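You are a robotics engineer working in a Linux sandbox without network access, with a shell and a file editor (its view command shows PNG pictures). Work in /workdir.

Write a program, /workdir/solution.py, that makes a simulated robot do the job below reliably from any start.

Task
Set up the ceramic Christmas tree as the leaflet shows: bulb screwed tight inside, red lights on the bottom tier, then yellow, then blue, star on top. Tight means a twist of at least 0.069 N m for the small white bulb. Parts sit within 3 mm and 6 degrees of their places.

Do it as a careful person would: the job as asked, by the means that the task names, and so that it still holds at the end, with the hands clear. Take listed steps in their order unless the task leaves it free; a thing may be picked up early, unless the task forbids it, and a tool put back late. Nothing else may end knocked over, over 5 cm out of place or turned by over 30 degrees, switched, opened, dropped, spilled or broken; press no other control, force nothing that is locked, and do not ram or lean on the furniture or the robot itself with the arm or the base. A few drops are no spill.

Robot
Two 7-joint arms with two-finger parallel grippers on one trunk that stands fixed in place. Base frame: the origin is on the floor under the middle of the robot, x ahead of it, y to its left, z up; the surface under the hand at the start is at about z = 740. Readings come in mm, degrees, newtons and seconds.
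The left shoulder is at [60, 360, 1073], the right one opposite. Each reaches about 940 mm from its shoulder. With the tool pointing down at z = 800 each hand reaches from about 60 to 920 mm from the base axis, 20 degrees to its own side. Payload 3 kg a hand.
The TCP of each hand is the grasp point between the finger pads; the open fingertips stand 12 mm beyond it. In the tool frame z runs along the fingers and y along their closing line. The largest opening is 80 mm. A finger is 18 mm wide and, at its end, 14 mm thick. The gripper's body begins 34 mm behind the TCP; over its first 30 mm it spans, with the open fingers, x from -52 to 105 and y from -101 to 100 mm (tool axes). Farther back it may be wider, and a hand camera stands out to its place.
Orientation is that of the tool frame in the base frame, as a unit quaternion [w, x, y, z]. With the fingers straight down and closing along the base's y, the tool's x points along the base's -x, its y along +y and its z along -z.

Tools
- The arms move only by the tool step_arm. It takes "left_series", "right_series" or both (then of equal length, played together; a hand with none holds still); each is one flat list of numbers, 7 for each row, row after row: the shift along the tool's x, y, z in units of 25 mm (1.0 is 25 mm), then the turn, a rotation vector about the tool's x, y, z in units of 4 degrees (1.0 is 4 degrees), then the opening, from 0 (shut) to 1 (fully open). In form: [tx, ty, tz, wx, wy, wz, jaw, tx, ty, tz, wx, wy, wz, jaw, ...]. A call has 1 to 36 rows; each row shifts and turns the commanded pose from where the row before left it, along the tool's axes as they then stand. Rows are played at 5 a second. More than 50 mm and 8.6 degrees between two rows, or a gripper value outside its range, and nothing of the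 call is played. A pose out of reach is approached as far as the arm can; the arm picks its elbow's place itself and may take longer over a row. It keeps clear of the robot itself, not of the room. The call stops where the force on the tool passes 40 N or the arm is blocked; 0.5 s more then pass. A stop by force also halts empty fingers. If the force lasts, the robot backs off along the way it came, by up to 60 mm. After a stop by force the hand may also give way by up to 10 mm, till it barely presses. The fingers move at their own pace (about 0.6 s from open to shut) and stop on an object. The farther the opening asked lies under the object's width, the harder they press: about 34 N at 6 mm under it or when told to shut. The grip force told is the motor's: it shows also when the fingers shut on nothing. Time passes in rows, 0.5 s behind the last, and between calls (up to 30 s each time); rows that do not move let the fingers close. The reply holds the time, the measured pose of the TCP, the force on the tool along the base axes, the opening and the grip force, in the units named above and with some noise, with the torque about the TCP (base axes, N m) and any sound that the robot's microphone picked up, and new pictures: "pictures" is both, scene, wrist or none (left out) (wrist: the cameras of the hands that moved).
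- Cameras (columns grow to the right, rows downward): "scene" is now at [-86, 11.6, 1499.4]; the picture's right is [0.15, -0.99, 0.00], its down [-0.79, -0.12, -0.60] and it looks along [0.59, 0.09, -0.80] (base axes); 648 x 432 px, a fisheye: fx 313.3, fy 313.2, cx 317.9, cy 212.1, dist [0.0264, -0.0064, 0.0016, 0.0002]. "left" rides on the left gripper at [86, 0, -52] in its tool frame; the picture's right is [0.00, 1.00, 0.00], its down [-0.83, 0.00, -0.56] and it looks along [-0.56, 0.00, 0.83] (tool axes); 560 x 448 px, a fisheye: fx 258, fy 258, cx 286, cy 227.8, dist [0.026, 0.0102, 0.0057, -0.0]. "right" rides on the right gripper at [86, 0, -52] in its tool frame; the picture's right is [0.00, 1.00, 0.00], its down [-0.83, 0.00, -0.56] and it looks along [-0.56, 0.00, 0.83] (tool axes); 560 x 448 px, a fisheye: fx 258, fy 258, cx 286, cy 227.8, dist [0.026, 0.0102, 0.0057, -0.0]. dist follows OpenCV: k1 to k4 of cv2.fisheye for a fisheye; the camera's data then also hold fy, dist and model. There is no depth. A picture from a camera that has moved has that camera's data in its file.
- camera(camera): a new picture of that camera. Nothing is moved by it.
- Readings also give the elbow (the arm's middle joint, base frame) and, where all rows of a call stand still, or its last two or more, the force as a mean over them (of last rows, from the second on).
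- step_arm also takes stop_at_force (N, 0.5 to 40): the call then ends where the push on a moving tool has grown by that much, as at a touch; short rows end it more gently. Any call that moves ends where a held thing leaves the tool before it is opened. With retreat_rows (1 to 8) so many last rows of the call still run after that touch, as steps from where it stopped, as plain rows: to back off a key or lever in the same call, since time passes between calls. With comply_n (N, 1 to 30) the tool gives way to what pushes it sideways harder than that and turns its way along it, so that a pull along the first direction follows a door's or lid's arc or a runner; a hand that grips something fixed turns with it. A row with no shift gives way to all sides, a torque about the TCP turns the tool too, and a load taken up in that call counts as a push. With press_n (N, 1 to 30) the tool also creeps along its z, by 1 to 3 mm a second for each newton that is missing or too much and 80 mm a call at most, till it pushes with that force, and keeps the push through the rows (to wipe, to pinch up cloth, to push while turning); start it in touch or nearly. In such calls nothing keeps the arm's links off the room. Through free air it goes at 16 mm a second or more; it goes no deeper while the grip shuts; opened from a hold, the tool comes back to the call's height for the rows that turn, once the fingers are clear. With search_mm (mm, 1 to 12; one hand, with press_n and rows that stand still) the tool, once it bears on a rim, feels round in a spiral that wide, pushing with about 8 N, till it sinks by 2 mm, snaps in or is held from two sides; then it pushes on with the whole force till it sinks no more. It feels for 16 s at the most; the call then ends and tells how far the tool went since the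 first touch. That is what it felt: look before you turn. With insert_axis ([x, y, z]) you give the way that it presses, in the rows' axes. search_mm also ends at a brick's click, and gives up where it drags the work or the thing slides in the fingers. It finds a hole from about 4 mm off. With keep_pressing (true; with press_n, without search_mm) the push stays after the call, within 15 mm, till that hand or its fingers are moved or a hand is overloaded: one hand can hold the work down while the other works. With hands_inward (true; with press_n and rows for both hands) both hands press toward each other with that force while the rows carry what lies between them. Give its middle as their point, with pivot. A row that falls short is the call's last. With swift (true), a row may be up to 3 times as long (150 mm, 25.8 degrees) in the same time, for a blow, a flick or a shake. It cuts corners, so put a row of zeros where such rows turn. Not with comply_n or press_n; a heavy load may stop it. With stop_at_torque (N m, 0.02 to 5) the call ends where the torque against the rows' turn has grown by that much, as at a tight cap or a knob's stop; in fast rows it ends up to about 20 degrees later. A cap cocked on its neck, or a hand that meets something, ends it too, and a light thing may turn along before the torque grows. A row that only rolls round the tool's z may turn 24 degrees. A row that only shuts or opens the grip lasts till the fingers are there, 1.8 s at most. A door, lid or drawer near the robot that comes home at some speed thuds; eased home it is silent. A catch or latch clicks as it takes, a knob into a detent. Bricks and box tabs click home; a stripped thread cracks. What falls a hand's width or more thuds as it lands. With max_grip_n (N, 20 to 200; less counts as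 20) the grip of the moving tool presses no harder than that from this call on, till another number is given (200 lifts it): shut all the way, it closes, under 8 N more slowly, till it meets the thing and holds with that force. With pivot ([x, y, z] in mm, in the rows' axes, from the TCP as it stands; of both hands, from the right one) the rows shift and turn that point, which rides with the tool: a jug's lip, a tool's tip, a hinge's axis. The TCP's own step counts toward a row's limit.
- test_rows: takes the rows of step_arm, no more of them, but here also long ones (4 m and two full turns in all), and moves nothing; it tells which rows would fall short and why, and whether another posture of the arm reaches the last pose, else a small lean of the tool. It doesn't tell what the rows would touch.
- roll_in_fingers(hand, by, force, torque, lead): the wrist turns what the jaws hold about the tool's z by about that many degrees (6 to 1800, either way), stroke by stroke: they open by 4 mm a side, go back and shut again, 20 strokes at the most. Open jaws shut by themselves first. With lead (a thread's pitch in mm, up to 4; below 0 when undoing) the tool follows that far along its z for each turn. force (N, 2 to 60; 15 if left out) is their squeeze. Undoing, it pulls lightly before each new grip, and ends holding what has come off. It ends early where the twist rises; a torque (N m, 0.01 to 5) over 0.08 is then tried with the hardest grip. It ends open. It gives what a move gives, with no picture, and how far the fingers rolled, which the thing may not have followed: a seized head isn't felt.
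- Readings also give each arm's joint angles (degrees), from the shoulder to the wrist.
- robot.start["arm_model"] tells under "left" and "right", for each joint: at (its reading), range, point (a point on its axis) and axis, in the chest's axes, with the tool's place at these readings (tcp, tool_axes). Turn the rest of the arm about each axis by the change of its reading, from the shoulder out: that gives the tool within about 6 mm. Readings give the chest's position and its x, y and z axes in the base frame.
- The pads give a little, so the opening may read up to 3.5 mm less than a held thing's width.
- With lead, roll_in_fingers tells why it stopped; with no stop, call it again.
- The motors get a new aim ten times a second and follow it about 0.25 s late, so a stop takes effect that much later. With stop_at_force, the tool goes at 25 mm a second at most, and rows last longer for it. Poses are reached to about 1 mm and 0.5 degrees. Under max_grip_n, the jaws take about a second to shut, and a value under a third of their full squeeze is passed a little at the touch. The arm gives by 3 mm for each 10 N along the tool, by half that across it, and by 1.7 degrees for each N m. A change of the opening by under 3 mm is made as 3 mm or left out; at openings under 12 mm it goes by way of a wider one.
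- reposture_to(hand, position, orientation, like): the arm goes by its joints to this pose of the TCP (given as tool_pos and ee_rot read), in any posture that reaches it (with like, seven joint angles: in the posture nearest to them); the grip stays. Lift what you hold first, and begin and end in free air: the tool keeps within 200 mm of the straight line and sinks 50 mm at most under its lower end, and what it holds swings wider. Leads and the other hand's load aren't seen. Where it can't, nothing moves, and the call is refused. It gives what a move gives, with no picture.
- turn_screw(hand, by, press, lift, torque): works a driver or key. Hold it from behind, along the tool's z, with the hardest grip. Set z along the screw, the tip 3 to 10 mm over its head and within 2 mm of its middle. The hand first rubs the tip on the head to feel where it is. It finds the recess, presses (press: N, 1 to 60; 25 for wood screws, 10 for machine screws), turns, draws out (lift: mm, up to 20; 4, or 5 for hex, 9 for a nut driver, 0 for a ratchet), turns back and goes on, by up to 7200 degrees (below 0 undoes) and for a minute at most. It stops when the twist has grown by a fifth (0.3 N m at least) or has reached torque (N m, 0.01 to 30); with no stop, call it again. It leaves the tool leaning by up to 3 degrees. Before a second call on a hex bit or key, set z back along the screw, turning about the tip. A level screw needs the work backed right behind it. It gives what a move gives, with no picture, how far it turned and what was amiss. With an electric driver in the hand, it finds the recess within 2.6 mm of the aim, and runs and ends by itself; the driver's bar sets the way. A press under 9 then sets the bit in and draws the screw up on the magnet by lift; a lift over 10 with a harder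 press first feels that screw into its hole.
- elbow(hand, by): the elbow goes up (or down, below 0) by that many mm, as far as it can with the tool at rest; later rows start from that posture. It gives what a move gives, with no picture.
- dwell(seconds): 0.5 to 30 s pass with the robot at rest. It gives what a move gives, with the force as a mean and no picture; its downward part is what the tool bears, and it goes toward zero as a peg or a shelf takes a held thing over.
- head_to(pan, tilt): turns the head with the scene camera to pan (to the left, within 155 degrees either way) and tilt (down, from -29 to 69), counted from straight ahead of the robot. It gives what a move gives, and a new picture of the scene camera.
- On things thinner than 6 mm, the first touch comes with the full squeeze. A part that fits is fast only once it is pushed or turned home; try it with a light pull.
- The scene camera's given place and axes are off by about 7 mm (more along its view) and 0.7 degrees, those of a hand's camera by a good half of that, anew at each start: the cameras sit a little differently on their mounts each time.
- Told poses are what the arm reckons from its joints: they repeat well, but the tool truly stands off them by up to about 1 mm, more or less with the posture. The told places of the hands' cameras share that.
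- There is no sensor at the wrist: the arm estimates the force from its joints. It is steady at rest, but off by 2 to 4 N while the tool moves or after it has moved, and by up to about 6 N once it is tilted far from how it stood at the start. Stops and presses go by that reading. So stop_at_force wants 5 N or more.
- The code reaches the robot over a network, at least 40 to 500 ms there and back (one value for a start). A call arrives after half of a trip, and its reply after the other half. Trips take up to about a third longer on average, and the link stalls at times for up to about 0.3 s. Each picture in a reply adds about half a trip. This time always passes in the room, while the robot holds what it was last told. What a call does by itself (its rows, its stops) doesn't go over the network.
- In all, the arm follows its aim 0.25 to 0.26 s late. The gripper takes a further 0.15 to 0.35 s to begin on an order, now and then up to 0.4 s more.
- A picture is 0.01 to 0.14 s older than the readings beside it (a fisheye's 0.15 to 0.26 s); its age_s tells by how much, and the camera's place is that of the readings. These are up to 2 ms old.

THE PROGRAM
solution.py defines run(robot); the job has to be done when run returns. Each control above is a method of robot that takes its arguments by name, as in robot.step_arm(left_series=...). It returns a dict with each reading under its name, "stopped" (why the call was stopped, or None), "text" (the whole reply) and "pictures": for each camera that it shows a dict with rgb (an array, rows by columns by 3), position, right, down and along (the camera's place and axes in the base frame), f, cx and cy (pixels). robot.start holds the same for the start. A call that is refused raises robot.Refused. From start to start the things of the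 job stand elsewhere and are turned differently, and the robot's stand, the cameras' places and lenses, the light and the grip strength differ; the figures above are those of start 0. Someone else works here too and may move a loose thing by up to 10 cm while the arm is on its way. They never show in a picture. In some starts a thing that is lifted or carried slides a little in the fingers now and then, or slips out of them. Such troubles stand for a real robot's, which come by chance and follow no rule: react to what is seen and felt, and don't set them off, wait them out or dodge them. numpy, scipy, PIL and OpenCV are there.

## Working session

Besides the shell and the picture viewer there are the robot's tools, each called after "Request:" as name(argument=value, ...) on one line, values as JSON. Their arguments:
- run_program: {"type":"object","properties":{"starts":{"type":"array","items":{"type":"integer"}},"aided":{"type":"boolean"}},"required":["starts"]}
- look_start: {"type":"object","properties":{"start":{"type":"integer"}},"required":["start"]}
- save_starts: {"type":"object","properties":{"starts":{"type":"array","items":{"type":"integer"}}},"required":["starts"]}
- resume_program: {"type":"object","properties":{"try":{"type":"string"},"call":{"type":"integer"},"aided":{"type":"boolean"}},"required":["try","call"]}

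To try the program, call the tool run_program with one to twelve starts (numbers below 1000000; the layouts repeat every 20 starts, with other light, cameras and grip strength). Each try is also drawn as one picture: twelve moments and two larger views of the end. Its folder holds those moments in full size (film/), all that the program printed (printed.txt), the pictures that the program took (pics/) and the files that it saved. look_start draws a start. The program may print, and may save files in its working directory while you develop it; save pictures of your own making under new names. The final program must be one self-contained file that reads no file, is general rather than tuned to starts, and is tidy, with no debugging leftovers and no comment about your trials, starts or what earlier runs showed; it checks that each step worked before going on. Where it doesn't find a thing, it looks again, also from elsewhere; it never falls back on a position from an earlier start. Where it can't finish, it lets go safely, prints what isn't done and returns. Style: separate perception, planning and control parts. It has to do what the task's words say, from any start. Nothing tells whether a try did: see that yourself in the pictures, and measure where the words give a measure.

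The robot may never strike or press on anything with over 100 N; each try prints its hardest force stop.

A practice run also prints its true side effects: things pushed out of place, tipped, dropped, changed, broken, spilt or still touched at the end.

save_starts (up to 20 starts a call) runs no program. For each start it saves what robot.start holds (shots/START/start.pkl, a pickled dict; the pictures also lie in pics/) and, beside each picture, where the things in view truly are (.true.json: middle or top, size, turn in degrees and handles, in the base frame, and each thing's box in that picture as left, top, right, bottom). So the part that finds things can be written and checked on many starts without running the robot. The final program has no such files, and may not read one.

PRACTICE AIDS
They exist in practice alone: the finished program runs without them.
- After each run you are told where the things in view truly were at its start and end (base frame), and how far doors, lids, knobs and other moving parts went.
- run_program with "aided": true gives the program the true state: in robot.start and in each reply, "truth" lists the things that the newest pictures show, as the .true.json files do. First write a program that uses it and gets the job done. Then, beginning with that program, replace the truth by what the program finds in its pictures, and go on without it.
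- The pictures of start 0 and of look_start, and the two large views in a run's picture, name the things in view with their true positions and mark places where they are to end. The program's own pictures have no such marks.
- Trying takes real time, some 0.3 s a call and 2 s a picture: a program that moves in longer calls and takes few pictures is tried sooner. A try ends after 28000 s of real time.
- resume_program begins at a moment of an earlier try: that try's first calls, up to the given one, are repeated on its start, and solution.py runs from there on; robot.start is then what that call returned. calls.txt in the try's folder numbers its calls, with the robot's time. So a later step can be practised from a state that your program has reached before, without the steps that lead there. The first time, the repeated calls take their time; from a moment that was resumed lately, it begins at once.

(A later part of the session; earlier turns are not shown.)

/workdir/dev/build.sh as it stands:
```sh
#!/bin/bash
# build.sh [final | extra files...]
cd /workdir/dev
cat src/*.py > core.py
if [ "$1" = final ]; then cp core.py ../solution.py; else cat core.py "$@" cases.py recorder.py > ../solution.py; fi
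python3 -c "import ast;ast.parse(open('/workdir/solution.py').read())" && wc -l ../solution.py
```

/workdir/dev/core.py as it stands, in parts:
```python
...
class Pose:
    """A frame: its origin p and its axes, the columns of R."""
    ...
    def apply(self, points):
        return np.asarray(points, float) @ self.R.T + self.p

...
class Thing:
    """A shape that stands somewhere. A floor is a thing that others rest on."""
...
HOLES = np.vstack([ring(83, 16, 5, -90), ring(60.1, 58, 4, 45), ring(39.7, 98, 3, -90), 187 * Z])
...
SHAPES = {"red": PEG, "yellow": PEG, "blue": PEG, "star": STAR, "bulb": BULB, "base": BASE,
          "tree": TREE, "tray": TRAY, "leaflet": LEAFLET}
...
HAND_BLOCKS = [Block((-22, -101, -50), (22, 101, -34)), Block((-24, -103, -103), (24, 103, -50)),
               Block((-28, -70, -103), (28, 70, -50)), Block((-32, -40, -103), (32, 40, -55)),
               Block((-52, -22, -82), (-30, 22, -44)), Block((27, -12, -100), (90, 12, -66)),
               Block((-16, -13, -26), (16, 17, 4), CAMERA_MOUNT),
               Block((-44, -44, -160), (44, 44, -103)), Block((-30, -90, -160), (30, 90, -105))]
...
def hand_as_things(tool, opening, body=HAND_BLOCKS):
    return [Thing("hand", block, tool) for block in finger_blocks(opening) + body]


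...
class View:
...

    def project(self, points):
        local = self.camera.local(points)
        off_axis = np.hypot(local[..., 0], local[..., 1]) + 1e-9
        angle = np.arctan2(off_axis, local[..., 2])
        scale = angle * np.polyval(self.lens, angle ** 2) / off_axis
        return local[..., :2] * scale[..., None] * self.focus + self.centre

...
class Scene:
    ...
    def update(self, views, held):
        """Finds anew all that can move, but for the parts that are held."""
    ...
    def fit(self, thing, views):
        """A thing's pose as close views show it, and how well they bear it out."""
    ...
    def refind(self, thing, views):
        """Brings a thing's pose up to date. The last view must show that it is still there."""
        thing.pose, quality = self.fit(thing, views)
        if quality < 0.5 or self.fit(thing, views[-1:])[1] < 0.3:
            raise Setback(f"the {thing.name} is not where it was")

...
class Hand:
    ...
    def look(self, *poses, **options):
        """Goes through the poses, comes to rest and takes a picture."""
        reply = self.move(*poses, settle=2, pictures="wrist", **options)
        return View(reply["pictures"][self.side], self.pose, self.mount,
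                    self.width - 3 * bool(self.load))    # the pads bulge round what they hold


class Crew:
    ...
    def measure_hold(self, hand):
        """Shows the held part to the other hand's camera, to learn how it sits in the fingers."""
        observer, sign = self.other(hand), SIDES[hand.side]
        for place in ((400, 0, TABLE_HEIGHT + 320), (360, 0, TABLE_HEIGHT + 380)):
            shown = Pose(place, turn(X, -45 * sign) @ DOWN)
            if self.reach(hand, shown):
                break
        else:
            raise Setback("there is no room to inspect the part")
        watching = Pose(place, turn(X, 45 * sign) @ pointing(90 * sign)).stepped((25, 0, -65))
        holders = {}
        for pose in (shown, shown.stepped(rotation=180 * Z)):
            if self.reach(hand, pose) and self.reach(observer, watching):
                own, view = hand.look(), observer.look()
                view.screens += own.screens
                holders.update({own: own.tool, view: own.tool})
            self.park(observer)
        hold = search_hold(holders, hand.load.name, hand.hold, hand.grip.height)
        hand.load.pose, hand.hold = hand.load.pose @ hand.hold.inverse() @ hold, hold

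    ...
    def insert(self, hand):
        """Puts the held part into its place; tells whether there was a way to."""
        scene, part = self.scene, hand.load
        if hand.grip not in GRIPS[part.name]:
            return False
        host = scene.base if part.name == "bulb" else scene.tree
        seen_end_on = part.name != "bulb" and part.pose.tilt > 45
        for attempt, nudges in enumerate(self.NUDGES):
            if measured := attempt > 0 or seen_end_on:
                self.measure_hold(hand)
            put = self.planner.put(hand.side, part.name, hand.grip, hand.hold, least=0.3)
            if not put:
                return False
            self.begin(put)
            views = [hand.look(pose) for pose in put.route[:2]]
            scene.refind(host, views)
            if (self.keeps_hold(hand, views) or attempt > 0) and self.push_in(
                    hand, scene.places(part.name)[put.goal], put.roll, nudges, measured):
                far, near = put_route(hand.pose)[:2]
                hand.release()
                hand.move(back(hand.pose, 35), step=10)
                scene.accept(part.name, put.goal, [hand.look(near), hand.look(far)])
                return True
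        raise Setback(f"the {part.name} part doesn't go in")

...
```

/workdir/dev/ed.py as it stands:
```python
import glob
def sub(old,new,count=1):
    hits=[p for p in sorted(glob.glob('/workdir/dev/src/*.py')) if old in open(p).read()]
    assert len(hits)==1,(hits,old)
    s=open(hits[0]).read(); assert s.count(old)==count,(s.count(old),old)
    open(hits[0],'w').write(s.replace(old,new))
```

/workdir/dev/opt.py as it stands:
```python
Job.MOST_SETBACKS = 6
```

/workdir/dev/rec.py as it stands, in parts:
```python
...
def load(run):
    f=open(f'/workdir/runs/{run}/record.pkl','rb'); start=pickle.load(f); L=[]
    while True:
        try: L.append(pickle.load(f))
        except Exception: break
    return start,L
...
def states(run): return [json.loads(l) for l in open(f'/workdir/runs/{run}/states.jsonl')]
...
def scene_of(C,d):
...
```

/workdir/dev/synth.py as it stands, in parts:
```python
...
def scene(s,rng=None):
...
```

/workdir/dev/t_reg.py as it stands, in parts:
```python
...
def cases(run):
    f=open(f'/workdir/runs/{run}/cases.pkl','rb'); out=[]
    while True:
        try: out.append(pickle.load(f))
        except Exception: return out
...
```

View /workdir/dev/a.png

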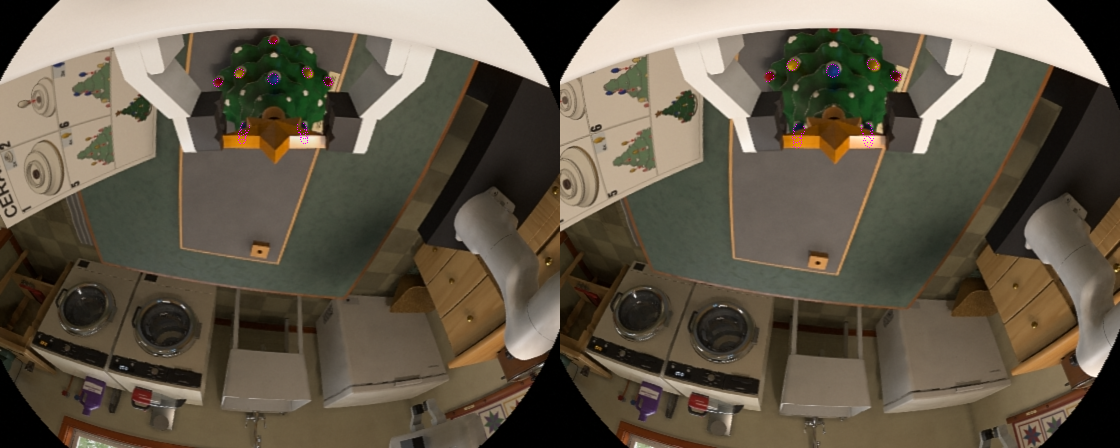

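```bash
cd /workdir/dev; export OMP_NUM_THREADS=1 OPENBLAS_NUM_THREADS=1; python3 - <<'E'
from ed import sub
sub('''    def project(self, points):
        local = self.camera''','''    def behind(self, things):
        """The same view, with further things that hide others."""
        view = copy.copy(self)
        view.screens = [*self.screens, *things]
        return view

    def project(self, points):
        local = self.camera''')
sub('''            scene.refind(host, views)
''','''            scene.refind(host, [view.behind([Thing(part.name, part.shape, view.tool @ hand.hold)])
                                for view in views])
''')
sub('''                own, view = hand.look(), observer.look()
                view.screens += own.screens
                holders.update({own: own.tool, view: own.tool})
''','''                own = hand.look()
                holders.update({own: own.tool, observer.look().behind(own.screens): own.tool})
''')
E
./build.sh devlog.py opt.py; cat > x8.py <<'E'
from t_late2 import *
from core import *
import random
for run in sys.argv[1:]:
    st,L=load(run); ix=[i+1 for i,x in enumerate(L) if not isinstance(x[2],str)]; f=open(f'/workdir/runs/{run}/cases.pkl','rb'); cs=[]
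    while True:
        try: cs.append(pickle.load(f))
        except EOFError: break
    ST=states(run); out=run[-7:]
    for a,b in zip(cs,cs[1:]+[None]):
        if a['kind']=='refind' and a['name'] in('tree','base') and len(a['views'])==2:
            d=[d for k,d in ST if k<=a['views'][0][0]][-1]; e=[e for e in d['hands'].values() if e['load']]
            if not e: continue
            name,_,g,hold=e[0]['load']; hold=Pose(*(b['prior'] if b and b['kind']=='follow_hold' else hold))
            V=at(C,run,[c for c,_ in a['views']],L)
            for v,(c,o) in zip(V,a['views']): v.screens=hand_as_things(v.tool,o,HAND_BLOCKS[:1])
            S=scene_of(C,d); S.filled=a['filled']; t=getattr(S,a['name']); R=[]
            for W in (V,[v.behind([Thing(name,SHAPES[name],v.tool@hold)]) for v in V]):
                t.pose=Pose(*a['prior']); p,q=S.fit(t,W); t.pose=p; R.append((p,q,S.fit(t,W[-1:])[1]))
            out+=' %s %.2f>%.2f,%.2f(%.1f)'%(name[0],R[0][1],R[1][1],R[1][2],np.linalg.norm(R[0][0].apply(HOLES)-R[1][0].apply(HOLES),axis=1).max())
    print(out,flush=True)
E
(python3 x8.py 036_start22 036_start29 > o1.txt 2>&1 & python3 x8.py 034_start100 034_start112 > o2.txt 2>&1; wait); cat o1.txt o2.txt
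```

```text
2428 ../solution.py
start22 b 0.79>0.98,0.99(0.0) r 0.78>0.78,0.68(0.0) r 0.78>0.78,0.68(0.0) r 0.90>0.90,0.70(0.0) r 0.98>0.98,0.96(0.0) r 0.99>0.99,0.96(0.0) r 0.99>0.99,0.98(0.3) r 0.95>0.95,0.92(0.0) y 0.96>0.96,0.96(0.0) y 0.91>0.91,0.83(0.0) y 0.88>0.88,0.85(0.0) y 0.93>0.93,0.93(0.0) b 0.88>0.88,0.79(0.0) b 0.85>0.85,0.71(0.0) b 0.80>0.80,0.72(0.0) s 0.47>0.81,0.80(2.2) s 0.47>0.82,0.79(2.3) s 0.94>0.94,0.94(0.1)
start29 b 0.75>0.75,0.61(0.0) r 0.84>0.84,0.80(0.0) r 1.00>1.00,1.00(0.0) r 1.00>1.00,1.00(0.0) r 1.00>1.00,1.00(0.0) r 0.86>0.86,0.88(0.0) y 0.93>0.93,0.96(0.0) y 0.93>0.93,0.91(0.0) y 0.88>0.88,0.84(0.0) y 0.84>0.84,0.86(0.0) b 0.88>0.88,0.70(0.0) b 0.85>0.85,0.70(0.0) b 0.80>0.80,0.73(0.0) s 0.95>0.95,0.93(1.7) s 0.80>0.88,0.89(0.5) s 0.82>0.85,0.84(0.0) s 0.91>0.91,0.91(2.2)
tart100 b 0.66>0.87,0.92(0.2) r 0.90>0.90,0.70(0.0) r 0.96>0.96,0.96(0.0) r 0.91>0.91,0.93(0.0) r 0.92>0.92,0.92(0.0) r 0.87>0.87,0.93(0.0) y 0.89>0.89,0.86(0.0) y 0.91>0.91,0.84(0.0) y 0.83>0.83,0.85(0.0) y 0.84>0.84,0.85(0.0) y 0.86>0.86,0.82(0.0) b 0.88>0.88,0.74(0.0) b 0.85>0.85,0.70(0.0) b 0.80>0.80,0.72(0.0) s 0.81>0.81,0.82(0.0)
tart112 b 0.97>0.97,0.94(0.0) r 0.90>0.90,0.70(0.0) r 0.90>0.90,0.70(0.0) r 0.96>0.96,0.92(0.0) r 0.93>0.93,1.00(0.0) r 0.95>0.95,0.96(0.0) y 0.89>0.94,0.90(0.0) y 0.87>0.95,0.90(0.0) y 0.88>0.88,0.83(0.0) y 0.92>0.92,0.91(0.0) y 0.88>0.88,0.85(0.0) b 0.88>0.88,0.74(0.0) b 0.89>0.89,0.91(0.0) b 0.88>0.88,0.81(0.0) s 0.80>0.80,0.76(0.0) s 0.80>0.80,0.75(0.0) s 0.80>0.80,0.77(0.0)
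```

```bash
cd /workdir/dev; ./build.sh devlog.py mess.py; rm -rf src_bak_037; cp -r src src_bak_037
```

```text
2476 ../solution.py
```

Request:
run_program(starts=[21,28,36,26,30,31,35,38])

```text
start 21: the program ran to its end; ended at 2286 s after 1054 calls; force stops 0; side effects: none; picture: runs/037_start21/film.png
truly, at the start (base frame, mm): tree base middle [591.0, 110.0, 770.0], turned 80.0 degrees; ceramic tree middle [519.0, 379.0, 842.0], turned -101.0 degrees; red peg light middle [730.0, 104.0, 757.0], turned 73.0 degrees; red peg light middle [613.0, -93.0, 766.0], turned 94.0 degrees; red peg light middle [656.0, -239.0, 766.0], turned -95.0 degrees; red peg light middle [462.0, 4.0, 755.0], turned -100.0 degrees; red peg light middle [430.0, -135.0, 757.0], turned -23.0 degrees; yellow peg light middle [690.0, 65.0, 766.0], turned -23.0 degrees; yellow peg light middle [613.0, -121.0, 766.0], turned -39.0 degrees; yellow peg light middle [668.0, -89.0, 766.0], turned -38.0 degrees; yellow peg light middle [505.0, -248.0, 757.0], turned -120.0 degrees; blue peg light middle [692.0, -10.0, 766.0], turned -8.0 degrees; blue peg light middle [709.0, 186.0, 766.0], turned 170.0 degrees; blue peg light middle [455.0, 166.0, 757.0], turned 128.0 degrees; orange star middle [640.0, -180.0, 780.0], turned -90.0 degrees; small white bulb middle [591.0, 516.0, 759.0], turned 87.0 degrees
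truly, at the end (base frame, mm): tree base middle [589.0, 111.0, 770.0], turned 79.0 degrees; ceramic tree middle [587.0, 111.0, 876.0], turned -64.0 degrees; red peg light middle [513.0, 76.0, 805.0], turned 100.0 degrees; red peg light middle [532.0, 171.0, 805.0], turned -1.0 degrees; red peg light middle [599.0, 29.0, 805.0], turned -35.0 degrees; red peg light middle [628.0, 184.0, 805.0], turned 71.0 degrees; red peg light middle [670.0, 96.0, 805.0], turned -105.0 degrees; yellow peg light middle [645.0, 92.0, 847.0], turned -89.0 degrees; yellow peg light middle [569.0, 55.0, 847.0], turned -163.0 degrees; yellow peg light middle [532.0, 131.0, 847.0], turned 152.0 degrees; yellow peg light middle [608.0, 168.0, 847.0], turned 130.0 degrees; blue peg light middle [621.0, 89.0, 887.0], turned 63.0 degrees; blue peg light middle [553.0, 94.0, 887.0], turned -140.0 degrees; blue peg light middle [592.0, 151.0, 887.0], turned 23.0 degrees; orange star middle [589.0, 111.0, 987.0], turned -64.0 degrees
Looking again: the blue part slipped out of the fingers.
Looking again: the fingers met something at the star part.
Looking again: the red part slipped out of the fingers.
real 3043 s, cpu 371 s

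start 28: the program ran to its end; ended at 2164 s after 1182 calls; force stops 0; side effects: none; picture: runs/037_start28/film.png
truly, at the start (base frame, mm): tree base middle [627.0, 66.0, 770.0], turned -97.0 degrees; ceramic tree middle [587.0, 239.0, 842.0], turned 89.0 degrees; red peg light middle [700.0, -371.0, 766.0], turned -101.0 degrees; red peg light middle [611.0, -39.0, 766.0], turned -159.0 degrees; red peg light middle [582.0, -82.0, 766.0], turned -130.0 degrees; red peg light middle [473.0, -127.0, 766.0], turned 11.0 degrees; red peg light middle [463.0, -354.0, 766.0], turned 27.0 degrees; yellow peg light middle [432.0, 92.0, 746.0], turned 89.0 degrees; yellow peg light middle [592.0, -349.0, 766.0], turned -132.0 degrees; yellow peg light middle [565.0, -44.0, 766.0], turned -4.0 degrees; yellow peg light middle [556.0, -324.0, 766.0], turned -36.0 degrees; blue peg light middle [535.0, -119.0, 766.0], turned -119.0 degrees; blue peg light middle [476.0, -25.0, 766.0], turned 100.0 degrees; blue peg light middle [607.0, -283.0, 766.0], turned 9.0 degrees; orange star middle [637.0, -320.0, 780.0], turned -90.0 degrees; small white bulb middle [601.0, 397.0, 759.0], turned -162.0 degrees
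truly, at the end (base frame, mm): tree base middle [625.0, 66.0, 770.0], turned -97.0 degrees; ceramic tree middle [624.0, 68.0, 876.0], turned 180.0 degrees; red peg light middle [545.0, 93.0, 805.0], turned 104.0 degrees; red peg light middle [574.0, 0.0, 805.0], turned 75.0 degrees; red peg light middle [672.0, -1.0, 805.0], turned 85.0 degrees; red peg light middle [624.0, 150.0, 805.0], turned -75.0 degrees; yellow peg light middle [582.0, 109.0, 847.0], turned -150.0 degrees; yellow peg light middle [666.0, 24.0, 847.0], turned -162.0 degrees; yellow peg light middle [667.0, 109.0, 847.0], turned -170.0 degrees; yellow peg light middle [581.0, 25.0, 847.0], turned -30.0 degrees; blue peg light middle [658.0, 46.0, 887.0], turned -164.0 degrees; blue peg light middle [624.0, 106.0, 887.0], turned -36.0 degrees; blue peg light middle [589.0, 47.0, 887.0], turned 172.0 degrees; orange star middle [624.0, 67.0, 987.0], turned 1.0 degrees
Looking again: no hand can take a yellow part.
Looking again: the tree is not where it was.
Looking again: the tree is not where it was.
real 2739 s, cpu 260 s

start 36: the program ran to its end; ended at 2195 s after 1178 calls; force stops 0; side effects: none; picture: runs/037_start36/film.png
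truly, at the start (base frame, mm): tree base middle [717.0, 179.0, 770.0], turned -69.0 degrees; ceramic tree middle [600.0, 390.0, 842.0], turned -110.0 degrees; red peg light middle [606.0, -16.0, 766.0], turned -160.0 degrees; red peg light middle [722.0, 38.0, 766.0], turned -17.0 degrees; red peg light middle [652.0, -136.0, 768.0], turned 53.0 degrees; red peg light middle [511.0, 64.0, 757.0], turned -153.0 degrees; red peg light middle [475.0, -98.0, 757.0], turned -13.0 degrees; yellow peg light middle [610.0, 57.0, 766.0], turned -51.0 degrees; yellow peg light middle [665.0, -192.0, 766.0], turned 67.0 degrees; yellow peg light middle [634.0, -193.0, 766.0], turned -68.0 degrees; yellow peg light middle [663.0, -25.0, 766.0], turned -148.0 degrees; blue peg light middle [541.0, 111.0, 766.0], turned -22.0 degrees; blue peg light middle [733.0, -233.0, 766.0], turned 99.0 degrees; blue peg light middle [643.0, -248.0, 757.0], turned 45.0 degrees; orange star middle [701.0, -178.0, 780.0], turned -89.0 degrees; small white bulb middle [677.0, 556.0, 759.0], turned 175.0 degrees
truly, at the end (base frame, mm): tree base middle [717.0, 179.0, 770.0], turned -69.0 degrees; ceramic tree middle [718.0, 181.0, 876.0], turned 158.0 degrees; red peg light middle [748.0, 257.0, 805.0], turned -91.0 degrees; red peg light middle [800.0, 174.0, 805.0], turned 110.0 degrees; red peg light middle [647.0, 136.0, 805.0], turned 85.0 degrees; red peg light middle [737.0, 99.0, 805.0], turned 22.0 degrees; red peg light middle [653.0, 233.0, 805.0], turned -174.0 degrees; yellow peg light middle [661.0, 157.0, 847.0], turned 60.0 degrees; yellow peg light middle [740.0, 125.0, 847.0], turned -90.0 degrees; yellow peg light middle [693.0, 235.0, 847.0], turned 145.0 degrees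; blue peg light middle [741.0, 148.0, 887.0], turned 121.0 degrees; blue peg light middle [677.0, 174.0, 887.0], turned 66.0 degrees; orange star middle [717.0, 180.0, 987.0], turned -22.0 degrees
Looking again: the red is not where it was.
Looking again: no yellow part is in sight.
Looking again: no yellow part is in sight.
Looking again: no yellow part is in sight.
real 2814 s, cpu 321 s

start 26: the program ran to its end; ended at 2337 s after 1212 calls; force stops 0; side effects: none; picture: runs/037_start26/film.png
truly, at the start (base frame, mm): tree base middle [458.0, 112.0, 770.0], turned -79.0 degrees; ceramic tree middle [645.0, 201.0, 842.0], turned 1.0 degrees; red peg light middle [598.0, -292.0, 766.0], turned 85.0 degrees; red peg light middle [701.0, 12.0, 766.0], turned 146.0 degrees; red peg light middle [665.0, 68.0, 766.0], turned 21.0 degrees; red peg light middle [557.0, -167.0, 766.0], turned 80.0 degrees; red peg light middle [511.0, -329.0, 766.0], turned 166.0 degrees; yellow peg light middle [520.0, -33.0, 766.0], turned -97.0 degrees; yellow peg light middle [570.0, -1.0, 766.0], turned 13.0 degrees; yellow peg light middle [681.0, -228.0, 766.0], turned 100.0 degrees; yellow peg light middle [693.0, -51.0, 766.0], turned 166.0 degrees; blue peg light middle [624.0, -190.0, 766.0], turned 4.0 degrees; blue peg light middle [619.0, -318.0, 766.0], turned -105.0 degrees; blue peg light middle [646.0, -8.0, 766.0], turned 95.0 degrees; orange star middle [656.0, -282.0, 780.0], turned -88.0 degrees; small white bulb middle [560.0, 489.0, 759.0], turned 56.0 degrees
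truly, at the end (base frame, mm): tree base middle [495.0, 102.0, 770.0], turned -79.0 degrees; ceramic tree middle [495.0, 101.0, 876.0], turned 35.0 degrees; red peg light middle [415.0, 129.0, 805.0], turned -101.0 degrees; red peg light middle [574.0, 127.0, 805.0], turned -85.0 degrees; red peg light middle [542.0, 35.0, 805.0], turned 22.0 degrees; red peg light middle [495.0, 186.0, 805.0], turned -5.0 degrees; red peg light middle [444.0, 36.0, 805.0], turned 137.0 degrees; yellow peg light middle [504.0, 161.0, 847.0], turned 100.0 degrees; yellow peg light middle [435.0, 113.0, 847.0], turned 154.0 degrees; yellow peg light middle [553.0, 92.0, 847.0], turned 5.0 degrees; yellow peg light middle [484.0, 44.0, 847.0], turned 156.0 degrees; blue peg light middle [455.0, 99.0, 887.0], turned -3.0 degrees; blue peg light middle [517.0, 70.0, 887.0], turned 36.0 degrees; blue peg light middle [511.0, 139.0, 887.0], turned 133.0 degrees; orange star middle [494.0, 102.0, 987.0], turned -146.0 degrees
Looking again: the blue part slipped out of the fingers.
Looking again: the tree is not where it was.
Looking again: the tree is not where it was.
Looking again: the tree is not where it was.
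real 2928 s, cpu 238 s

start 30: the program ran to its end; ended at 2737 s after 1371 calls; force stops 0; side effects: none; picture: runs/037_start30/film.png
truly, at the start (base frame, mm): tree base middle [692.0, 49.0, 770.0], turned 32.0 degrees; ceramic tree middle [679.0, 266.0, 842.0], turned 66.0 degrees; red peg light middle [515.0, -55.0, 766.0], turned -175.0 degrees; red peg light middle [586.0, -328.0, 766.0], turned -66.0 degrees; red peg light middle [727.0, -253.0, 766.0], turned 93.0 degrees; red peg light middle [577.0, -12.0, 766.0], turned -105.0 degrees; red peg light middle [505.0, -199.0, 757.0], turned 177.0 degrees; yellow peg light middle [704.0, -184.0, 766.0], turned -14.0 degrees; yellow peg light middle [595.0, -117.0, 755.0], turned 79.0 degrees; yellow peg light middle [510.0, -350.0, 757.0], turned 159.0 degrees; yellow peg light middle [520.0, -166.0, 766.0], turned -47.0 degrees; blue peg light middle [503.0, 100.0, 757.0], turned -34.0 degrees; blue peg light middle [572.0, 111.0, 766.0], turned 96.0 degrees; blue peg light middle [731.0, -101.0, 766.0], turned -62.0 degrees; orange star middle [690.0, -280.0, 780.0], turned -90.0 degrees; small white bulb middle [463.0, 299.0, 750.0], turned -28.0 degrees
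truly, at the end (base frame, mm): tree base middle [692.0, 48.0, 770.0], turned 32.0 degrees; ceramic tree middle [693.0, 47.0, 876.0], turned -14.0 degrees; red peg light middle [662.0, 125.0, 805.0], turned -144.0 degrees; red peg light middle [764.0, 4.0, 805.0], turned 13.0 degrees; red peg light middle [673.0, -32.0, 805.0], turned 125.0 degrees; red peg light middle [610.0, 43.0, 805.0], turned -148.0 degrees; red peg light middle [757.0, 102.0, 805.0], turned -5.0 degrees; yellow peg light middle [642.0, 18.0, 847.0], turned 17.0 degrees; yellow peg light middle [744.0, 80.0, 847.0], turned -89.0 degrees; yellow peg light middle [663.0, 100.0, 847.0], turned 106.0 degrees; yellow peg light middle [724.0, -3.0, 847.0], turned 165.0 degrees; blue peg light middle [665.0, 76.0, 887.0], turned 11.0 degrees; blue peg light middle [684.0, 10.0, 887.0], turned 92.0 degrees; orange star middle [693.0, 48.0, 987.0], turned -14.0 degrees
Looking again: the red part is not where it was.
Looking again: the yellow part slipped out of the fingers.
Looking again: the fingers met something at the yellow part.
Looking again: the star part doesn't sit in its hole.
Looking again: the star part slipped out of the fingers.
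real 3919 s, cpu 400 s

start 31: the program ran to its end; ended at 2046 s after 1059 calls; force stops 0; side effects: none; picture: runs/037_start31/film.png
truly, at the start (base frame, mm): tree base middle [494.0, -32.0, 770.0], turned -47.0 degrees; ceramic tree middle [480.0, 180.0, 842.0], turned 77.0 degrees; red peg light middle [656.0, -35.0, 766.0], turned 144.0 degrees; red peg light middle [596.0, -254.0, 766.0], turned 103.0 degrees; red peg light middle [730.0, -192.0, 757.0], turned -111.0 degrees; red peg light middle [485.0, -140.0, 766.0], turned -126.0 degrees; red peg light middle [446.0, -337.0, 757.0], turned 59.0 degrees; yellow peg light middle [541.0, -296.0, 766.0], turned 97.0 degrees; yellow peg light middle [691.0, -28.0, 766.0], turned -159.0 degrees; yellow peg light middle [673.0, -381.0, 766.0], turned -102.0 degrees; yellow peg light middle [719.0, -229.0, 766.0], turned 131.0 degrees; blue peg light middle [610.0, -358.0, 766.0], turned -105.0 degrees; blue peg light middle [744.0, -125.0, 746.0], turned -102.0 degrees; blue peg light middle [710.0, -278.0, 766.0], turned 113.0 degrees; orange star middle [640.0, -380.0, 780.0], turned -90.0 degrees; small white bulb middle [563.0, 385.0, 759.0], turned -52.0 degrees
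truly, at the end (base frame, mm): tree base middle [496.0, -32.0, 770.0], turned -47.0 degrees; ceramic tree middle [498.0, -31.0, 876.0], turned 77.0 degrees; red peg light middle [540.0, 41.0, 805.0], turned 8.0 degrees; red peg light middle [443.0, 32.0, 805.0], turned -120.0 degrees; red peg light middle [503.0, -113.0, 805.0], turned -124.0 degrees; red peg light middle [420.0, -63.0, 805.0], turned 147.0 degrees; red peg light middle [578.0, -50.0, 805.0], turned -119.0 degrees; yellow peg light middle [547.0, 1.0, 847.0], turned 150.0 degrees; yellow peg light middle [465.0, 20.0, 847.0], turned -43.0 degrees; yellow peg light middle [528.0, -81.0, 847.0], turned -133.0 degrees; yellow peg light middle [446.0, -62.0, 847.0], turned -14.0 degrees; blue peg light middle [535.0, -40.0, 887.0], turned -74.0 degrees; blue peg light middle [485.0, 8.0, 887.0], turned -118.0 degrees; blue peg light middle [470.0, -60.0, 887.0], turned 60.0 degrees; orange star middle [496.0, -31.0, 987.0], turned 77.0 degrees
Looking again: the yellow part slipped out of the fingers.
Looking again: the yellow part slipped out of the fingers.
Looking again: there is no free way for the arm.
Looking again: the fingers didn't get hold of the star part.
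real 2469 s, cpu 311 s

start 35: the program ran to its end; ended at 3124 s after 1443 calls; force stops 0; side effects: none; picture: runs/037_start35/film.png
truly, at the start (base frame, mm): tree base middle [625.0, 86.0, 770.0], turned 7.0 degrees; ceramic tree middle [632.0, 301.0, 842.0], turned 25.0 degrees; red peg light middle [633.0, -201.0, 766.0], turned -137.0 degrees; red peg light middle [541.0, -59.0, 766.0], turned -168.0 degrees; red peg light middle [682.0, -162.0, 766.0], turned 8.0 degrees; red peg light middle [633.0, -10.0, 766.0], turned 125.0 degrees; red peg light middle [447.0, -271.0, 757.0], turned 126.0 degrees; yellow peg light middle [487.0, 11.0, 766.0], turned 146.0 degrees; yellow peg light middle [579.0, -28.0, 766.0], turned 177.0 degrees; yellow peg light middle [503.0, 140.0, 766.0], turned -101.0 degrees; yellow peg light middle [757.0, -243.0, 746.0], turned -90.0 degrees; blue peg light middle [613.0, -109.0, 766.0], turned 114.0 degrees; blue peg light middle [730.0, -195.0, 757.0], turned 81.0 degrees; blue peg light middle [686.0, -66.0, 766.0], turned 121.0 degrees; orange star middle [640.0, -265.0, 780.0], turned -90.0 degrees; small white bulb middle [403.0, 259.0, 750.0], turned 17.0 degrees
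truly, at the end (base frame, mm): tree base middle [624.0, 85.0, 770.0], turned 7.0 degrees; ceramic tree middle [624.0, 84.0, 876.0], turned -22.0 degrees; red peg light middle [594.0, 9.0, 805.0], turned -159.0 degrees; red peg light middle [542.0, 92.0, 805.0], turned -145.0 degrees; red peg light middle [605.0, 167.0, 805.0], turned 157.0 degrees; red peg light middle [688.0, 32.0, 805.0], turned 179.0 degrees; red peg light middle [695.0, 130.0, 805.0], turned 22.0 degrees; yellow peg light middle [680.0, 110.0, 847.0], turned -82.0 degrees; yellow peg light middle [569.0, 63.0, 847.0], turned 97.0 degrees; yellow peg light middle [601.0, 141.0, 847.0], turned -22.0 degrees; yellow peg light middle [648.0, 31.0, 847.0], turned 129.0 degrees; blue peg light middle [610.0, 49.0, 887.0], turned 54.0 degrees; blue peg light middle [600.0, 118.0, 887.0], turned -21.0 degrees; orange star middle [415.0, -326.0, 745.0], turned -61.0 degrees
Looking again: the red part slipped out of the fingers.
Looking again: the red part slipped out of the fingers.
Looking again: the blue part slipped out of the fingers.
Looking again: no blue part is in sight.
Looking again: no blue part is in sight.
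Looking again: no blue part is in sight.
Looking again: no blue part is in sight.
Looking again: no blue part is in sight.
Looking again: no blue part is in sight.
Looking again: no blue part is in sight.
Looking again: no blue part is in sight.
Not done: blue, star
real 5078 s, cpu 809 s

start 38: the program ran to its end; ended at 1874 s after 1015 calls; force stops 0; side effects: none; picture: runs/037_start38/film.png
truly, at the start (base frame, mm): tree base middle [578.0, 52.0, 770.0], turned 170.0 degrees; ceramic tree middle [565.0, 290.0, 842.0], turned -104.0 degrees; red peg light middle [628.0, -74.0, 766.0], turned 101.0 degrees; red peg light middle [682.0, -118.0, 766.0], turned -93.0 degrees; red peg light middle [705.0, -251.0, 766.0], turned -140.0 degrees; red peg light middle [791.0, -207.0, 746.0], turned -106.0 degrees; red peg light middle [468.0, -301.0, 766.0], turned -74.0 degrees; yellow peg light middle [471.0, 88.0, 766.0], turned -98.0 degrees; yellow peg light middle [601.0, -99.0, 766.0], turned 25.0 degrees; yellow peg light middle [611.0, -195.0, 766.0], turned 136.0 degrees; yellow peg light middle [725.0, -293.0, 757.0], turned -170.0 degrees; blue peg light middle [702.0, 85.0, 766.0], turned 45.0 degrees; blue peg light middle [546.0, -206.0, 766.0], turned 117.0 degrees; blue peg light middle [475.0, -193.0, 766.0], turned 96.0 degrees; orange star middle [640.0, -300.0, 780.0], turned -90.0 degrees; small white bulb middle [561.0, 448.0, 759.0], turned -98.0 degrees
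truly, at the end (base frame, mm): tree base middle [577.0, 52.0, 770.0], turned 170.0 degrees; ceramic tree middle [579.0, 51.0, 876.0], turned 18.0 degrees; red peg light middle [512.0, 3.0, 805.0], turned -32.0 degrees; red peg light middle [604.0, -27.0, 805.0], turned -119.0 degrees; red peg light middle [662.0, 52.0, 805.0], turned -83.0 degrees; red peg light middle [512.0, 101.0, 805.0], turned 143.0 degrees; red peg light middle [604.0, 131.0, 805.0], turned 92.0 degrees; yellow peg light middle [632.0, 25.0, 847.0], turned 100.0 degrees; yellow peg light middle [551.0, -1.0, 847.0], turned -78.0 degrees; yellow peg light middle [525.0, 79.0, 847.0], turned 110.0 degrees; yellow peg light middle [606.0, 106.0, 847.0], turned 47.0 degrees; blue peg light middle [540.0, 61.0, 887.0], turned -57.0 degrees; blue peg light middle [605.0, 82.0, 887.0], turned -16.0 degrees; blue peg light middle [591.0, 14.0, 887.0], turned -172.0 degrees; orange star middle [578.0, 53.0, 987.0], turned 17.0 degrees
Looking again: the star part doesn't sit in its hole.
real 2207 s, cpu 177 s
```

```bash
cd /workdir/runs; for s in 28 26; do echo == $s; grep -B4 "tree is not" 037_start$s/log.txt | cut -c1-105 | tail -12; done; echo == 35; grep -B6 -A4 "blue part slipped" 037_start35/log.txt | cut -c1-120; echo == 36; grep -B3 -A8 -m1 "no yellow" 037_start36/log.txt | cut -c1-110; grep "TAKE yellow" 037_start36/log.txt | tail -2; for s in 30 38; do echo == $s; grep -B5 -A3 "doesn't sit" 037_start$s/log.txt | cut -c1-110; done
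```

```text
== 28
 979  1794    grasp w39.0 off(0.5,-0.0,0.5) a1.4
 981  1797  INSERT
 981  1797  STATION
 998  1830    hold change (-0.3,0.7,-1.1,0.5,0.3,-0.5) q0.76
1002  1843 !! the tree is not where it was q0.40
--
1027  1880    tray (587.9,39.1,750.1) tree (623.2,65.6,783.9) base (623.1,65.4,749.9) loose 0 filled 12
1027  1880  INSERT
1027  1880  STATION
1042  1910    hold change (-0.3,0.1,-0.3,0.2,0.1,0.0) q0.75
1046  1923 !! the tree is not where it was q0.40
== 26
--
 987  1925  INSERT
 987  1925  STATION
1003  1956    hold change (0.4,3.3,-0.2,5.4,0.0,0.4) q0.73
1003  1956 !! reposture_to was refused: it found no way there; nothing moved q0.44
1008  1971 !! the tree is not where it was q0.48
--
1034  2011  INSERT
1034  2011  STATION
1049  2043    hold change (0.0,-0.0,-0.2,-0.1,0.1,0.3) q0.73
1049  2043 !! reposture_to was refused: it found no way there; nothing moved q0.44
1054  2058 !! the tree is not where it was q0.47
== 35
 923  1798    refind tree d(1.8,1.8,0.0) t0.0 q0.93
 923  1798    follow (0.1,-0.0,0.2) q1.00
 926  1802    feel short (-0.7,0.3,5.8) dF(1.1,-0.3,-0.4)
 927  1804    follow (-0.2,0.1,-0.1) q1.00
 928  1806  STATION
 931  1812    stopped: stopped (right hand): the held thing left the tool; the commanded pose is now the measured one
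 931  1812 !! the blue part slipped out of the fingers q0.93
 933  1815 SURVEY
 993  1943    tray (592.2,93.0,749.4) tree (623.9,88.3,782.8) base (623.6,88.4,748.8) loose 2 filled 10
 993  1943 TAKE blue right g0 (687,-67,763) t0 s-1.6
 997  1984    confirm blue d(-1.2,4.9,0.1) t0.4 q1.00
== 36
 936  1753    accepted 12 q0.77
 938  1758 SURVEY
 998  1862    tray (644.4,180.0,749.2) tree (717.3,179.5,783.3) base (717.3,179.4,749.3) loose 0 filled 12
 998  1862 !! no yellow part is in sight q0.81
 998  1862 SURVEY
1058  1967    tray (644.4,180.0,749.2) tree (717.1,179.7,783.2) base (717.1,179.6,749.2) loose 0 filled 12
1058  1967 !! no yellow part is in sight q0.83
1058  1967 SURVEY
1119  2081    tray (644.4,180.0,749.2) tree (717.2,179.4,783.4) base (717.2,179.3,749.4) loose 0 filled 12
1119  2081 !! no yellow part is in sight q0.78
1119  2081 SURVEY
1178  2195    tray (644.4,180.0,749.2) tree (717.1,179.5,783.0) base (717.2,179.4,749.0) loose 0 filled 13
 668  1318 TAKE yellow right g0 (635,-194,766) t0 s-0.2
 713  1396 TAKE yellow left g1 (664,-25,766) t0 s-0.7
== 30
1137  2258    hold change (0.0,1.0,-0.2,1.2,0.0,-0.2) q0.80
1141  2271    refind tree d(-0.2,-0.3,0.0) t0.0 q0.84
1141  2271    follow (0.4,1.9,0.3) q0.39
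1144  2275    feel short (0.6,-0.2,0.5) dF(0.7,1.3,2.2)
1145  2277    follow (0.4,2.1,0.5) q0.55
1149  2283 !! the star part doesn't sit in its hole q0.14
1151  2289 SURVEY
1175  2330    tray (639.0,79.2,749.0) tree (691.4,47.6,784.2) base (691.2,47.6,750.2) loose 1 filled 12
1175  2330 CARRY tree left (691,48,784) (409,49,740) turn0
== 38
 975  1806 !! reposture_to was refused: it found no way there; nothing moved q0.43
 980  1821    refind tree d(-1.6,-0.3,0.0) t0.0 q0.83
 980  1821    follow (0.3,-0.8,-1.0) q0.79
 983  1825    feel short (0.0,0.2,0.8) dF(-0.3,-2.0,0.9)
 984  1826    follow (0.2,0.2,-0.4) q0.91
 988  1832 !! the star part doesn't sit in its hole q0.79
 990  1836 SURVEY
1014  1874    tray (588.6,58.0,748.9) tree (577.8,51.3,782.8) base (577.8,51.1,748.8) loose 0 filled 13
```

View /workdir/runs/037_start35/film.png

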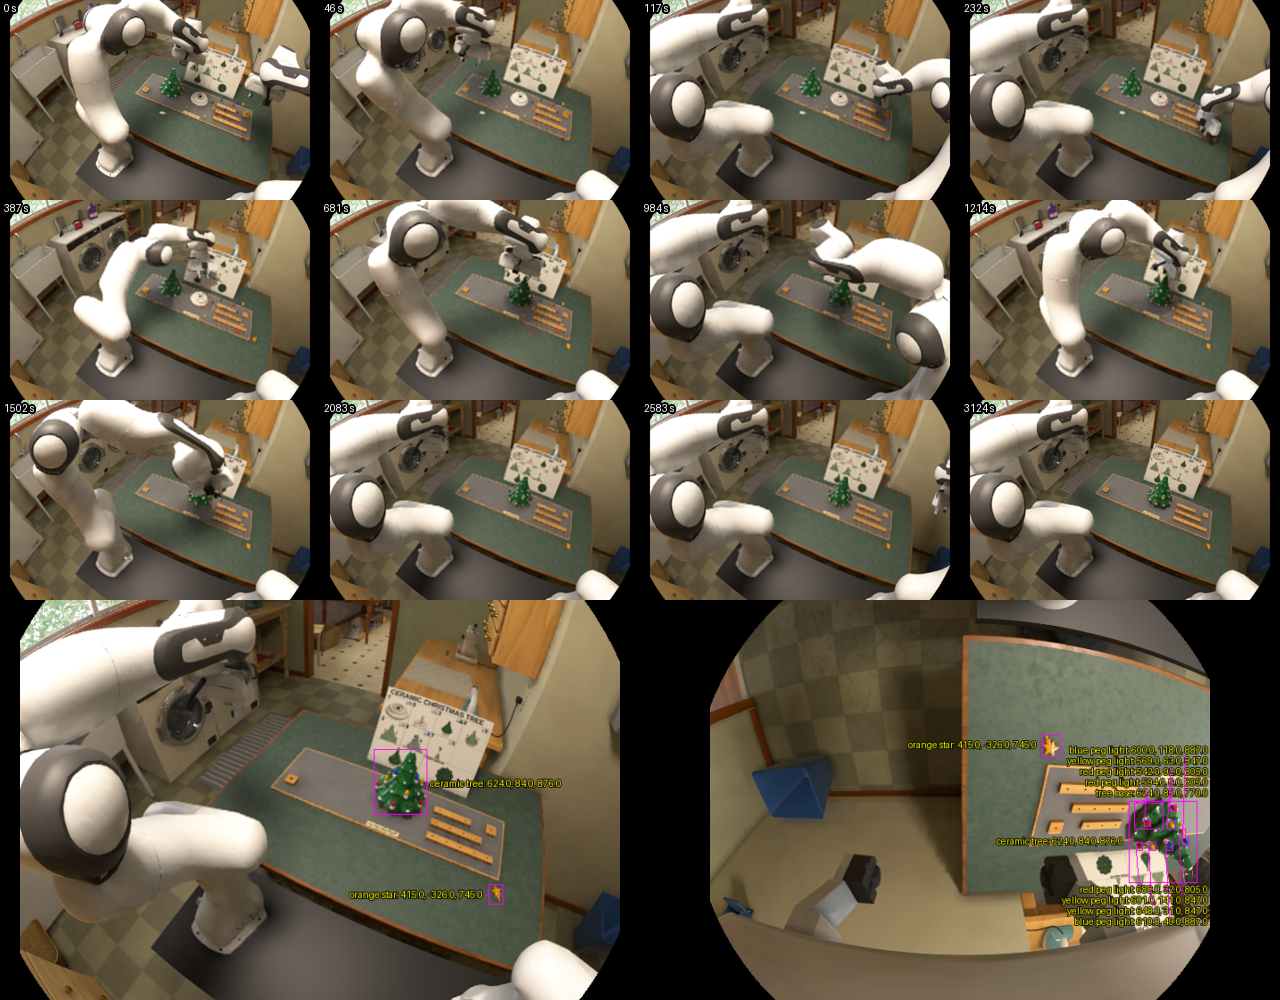

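```bash
cd /workdir/dev; ls; wc -l src/*.py; cat build.sh; ls /workdir | head -50
```

```text
a.png
aug.py
b.png
b442.png
b546.png
ba0.pkl
ba0.py
ba1.pkl
ba1.py
ba2.pkl
ba2.py
build.sh
c.png
cal2.pkl
cal2.py
calls.py
cam.py
cases.py
col.pkl
col1.py
collect1.py
core.py
d1.py
d2.py
d3.py
d4.py
d5.py
d6.py
d7.py
devlog.py
dump.py
dump_019_start20.pkl
dump_019_start22.pkl
e1.py
e2.py
e3.py
e4.py
e5.py
e6.py
ed.py
exp1.py
fing0.py
fing1.pkl
fing1.py
fing2.pkl
fing2.py
geo0.py
geo1.py
hb0.pkl
hb0.py
hb1.py
jumps.py
kin.py
leaf0.py
leaf1.py
lib0.py
lib1.py
ls0.py
ls1.py
ls2.py
ls3.py
ls4.py
ls5.py
ls6.py
lying.pkl
m1.pkl
m1.py
m2.py
m3.py
m35.pkl
m_019_start20.pkl
m_026_start22.pkl
m_026_start38.pkl
m_027_start24.pkl
m_027_start25.pkl
m_027_start27.pkl
m_027_start28.pkl
m_027_start29.pkl
m_027_start35.pkl
m_027_start39.pkl
m_029_start55.pkl
mem.txt
mess.py
o1.txt
o2.txt
opt.py
opt_s.py
reach.py
rec.py
recorder.py
replay.py
s1.py
s10.py
s11.py
s12.py
s2.py
s3.py
s4.py
s5.py
s6.py
s7.py
s8.py
s9.py
scene_0.pkl
scene_1.pkl
scene_10.pkl
scene_11.pkl
scene_12.pkl
scene_13.pkl
scene_14.pkl
scene_15.pkl
scene_16.pkl
scene_17.pkl
scene_18.pkl
scene_19.pkl
scene_2.pkl
scene_3.pkl
scene_4.pkl
scene_5.pkl
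scene_6.pkl
scene_7.pkl
scene_8.pkl
scene_9.pkl
sh.py
sheet.py
sheet_left_0.jpg
sheet_left_18.jpg
sheet_left_9.jpg
sheet_right_0.jpg
sheet_right_18.jpg
sheet_right_9.jpg
sheet_scene_0.jpg
sheet_scene_18.jpg
sheet_scene_9.jpg
shp0.py
shp1.py
shp2.py
shp3.py
src
src_bak_030
src_bak_033
src_bak_035
src_bak_037
summ.py
surveys.py
synth.py
t10.py
t_a.py
t_aug.py
t_b.py
t_c.py
t_c2.py
t_cast.py
t_col.py
t_d.py
t_hold.py
t_hold2.py
t_hole.py
t_hole2.py
t_ins.py
t_late.py
t_late2.py
t_mount.py
t_mount2.py
t_one.py
t_parts.py
t_pick.py
t_pick2.py
t_plan.py
t_prof.py
t_rand.py
t_reg.py
t_rep.py
t_scene.py
t_scene2.py
t_show.py
t_stat.py
t_surv.py
t_sv.py
t_sva.py
t_take.py
t_tr.py
t_tray.py
t_var.py
t_yaw.py
t_yaw2.py
t_yaw3.py
truth.py
v1.py
v2.py
v3.py
v4.py
v5.py
v6.py
v7.py
x1.py
x2.py
x3.py
x4.py
x5.py
x6.py
x7.py
x8.py
    24 src/00_head.py
   205 src/10_geometry.py
   129 src/20_things.py
   264 src/30_perception.py
   494 src/32_finding.py
   221 src/40_planning.py
   314 src/42_grips.py
   161 src/50_control.py
   329 src/55_skills.py
   145 src/60_job.py
  2286 total
#!/bin/bash
# build.sh [final | extra files...]
cd /workdir/dev
cat src/*.py > core.py
if [ "$1" = final ]; then cp core.py ../solution.py; else cat core.py "$@" cases.py recorder.py > ../solution.py; fi
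python3 -c "import ast;ast.parse(open('/workdir/solution.py').read())" && wc -l ../solution.py
dev
pics
runs
shots
solution.py
start0
```

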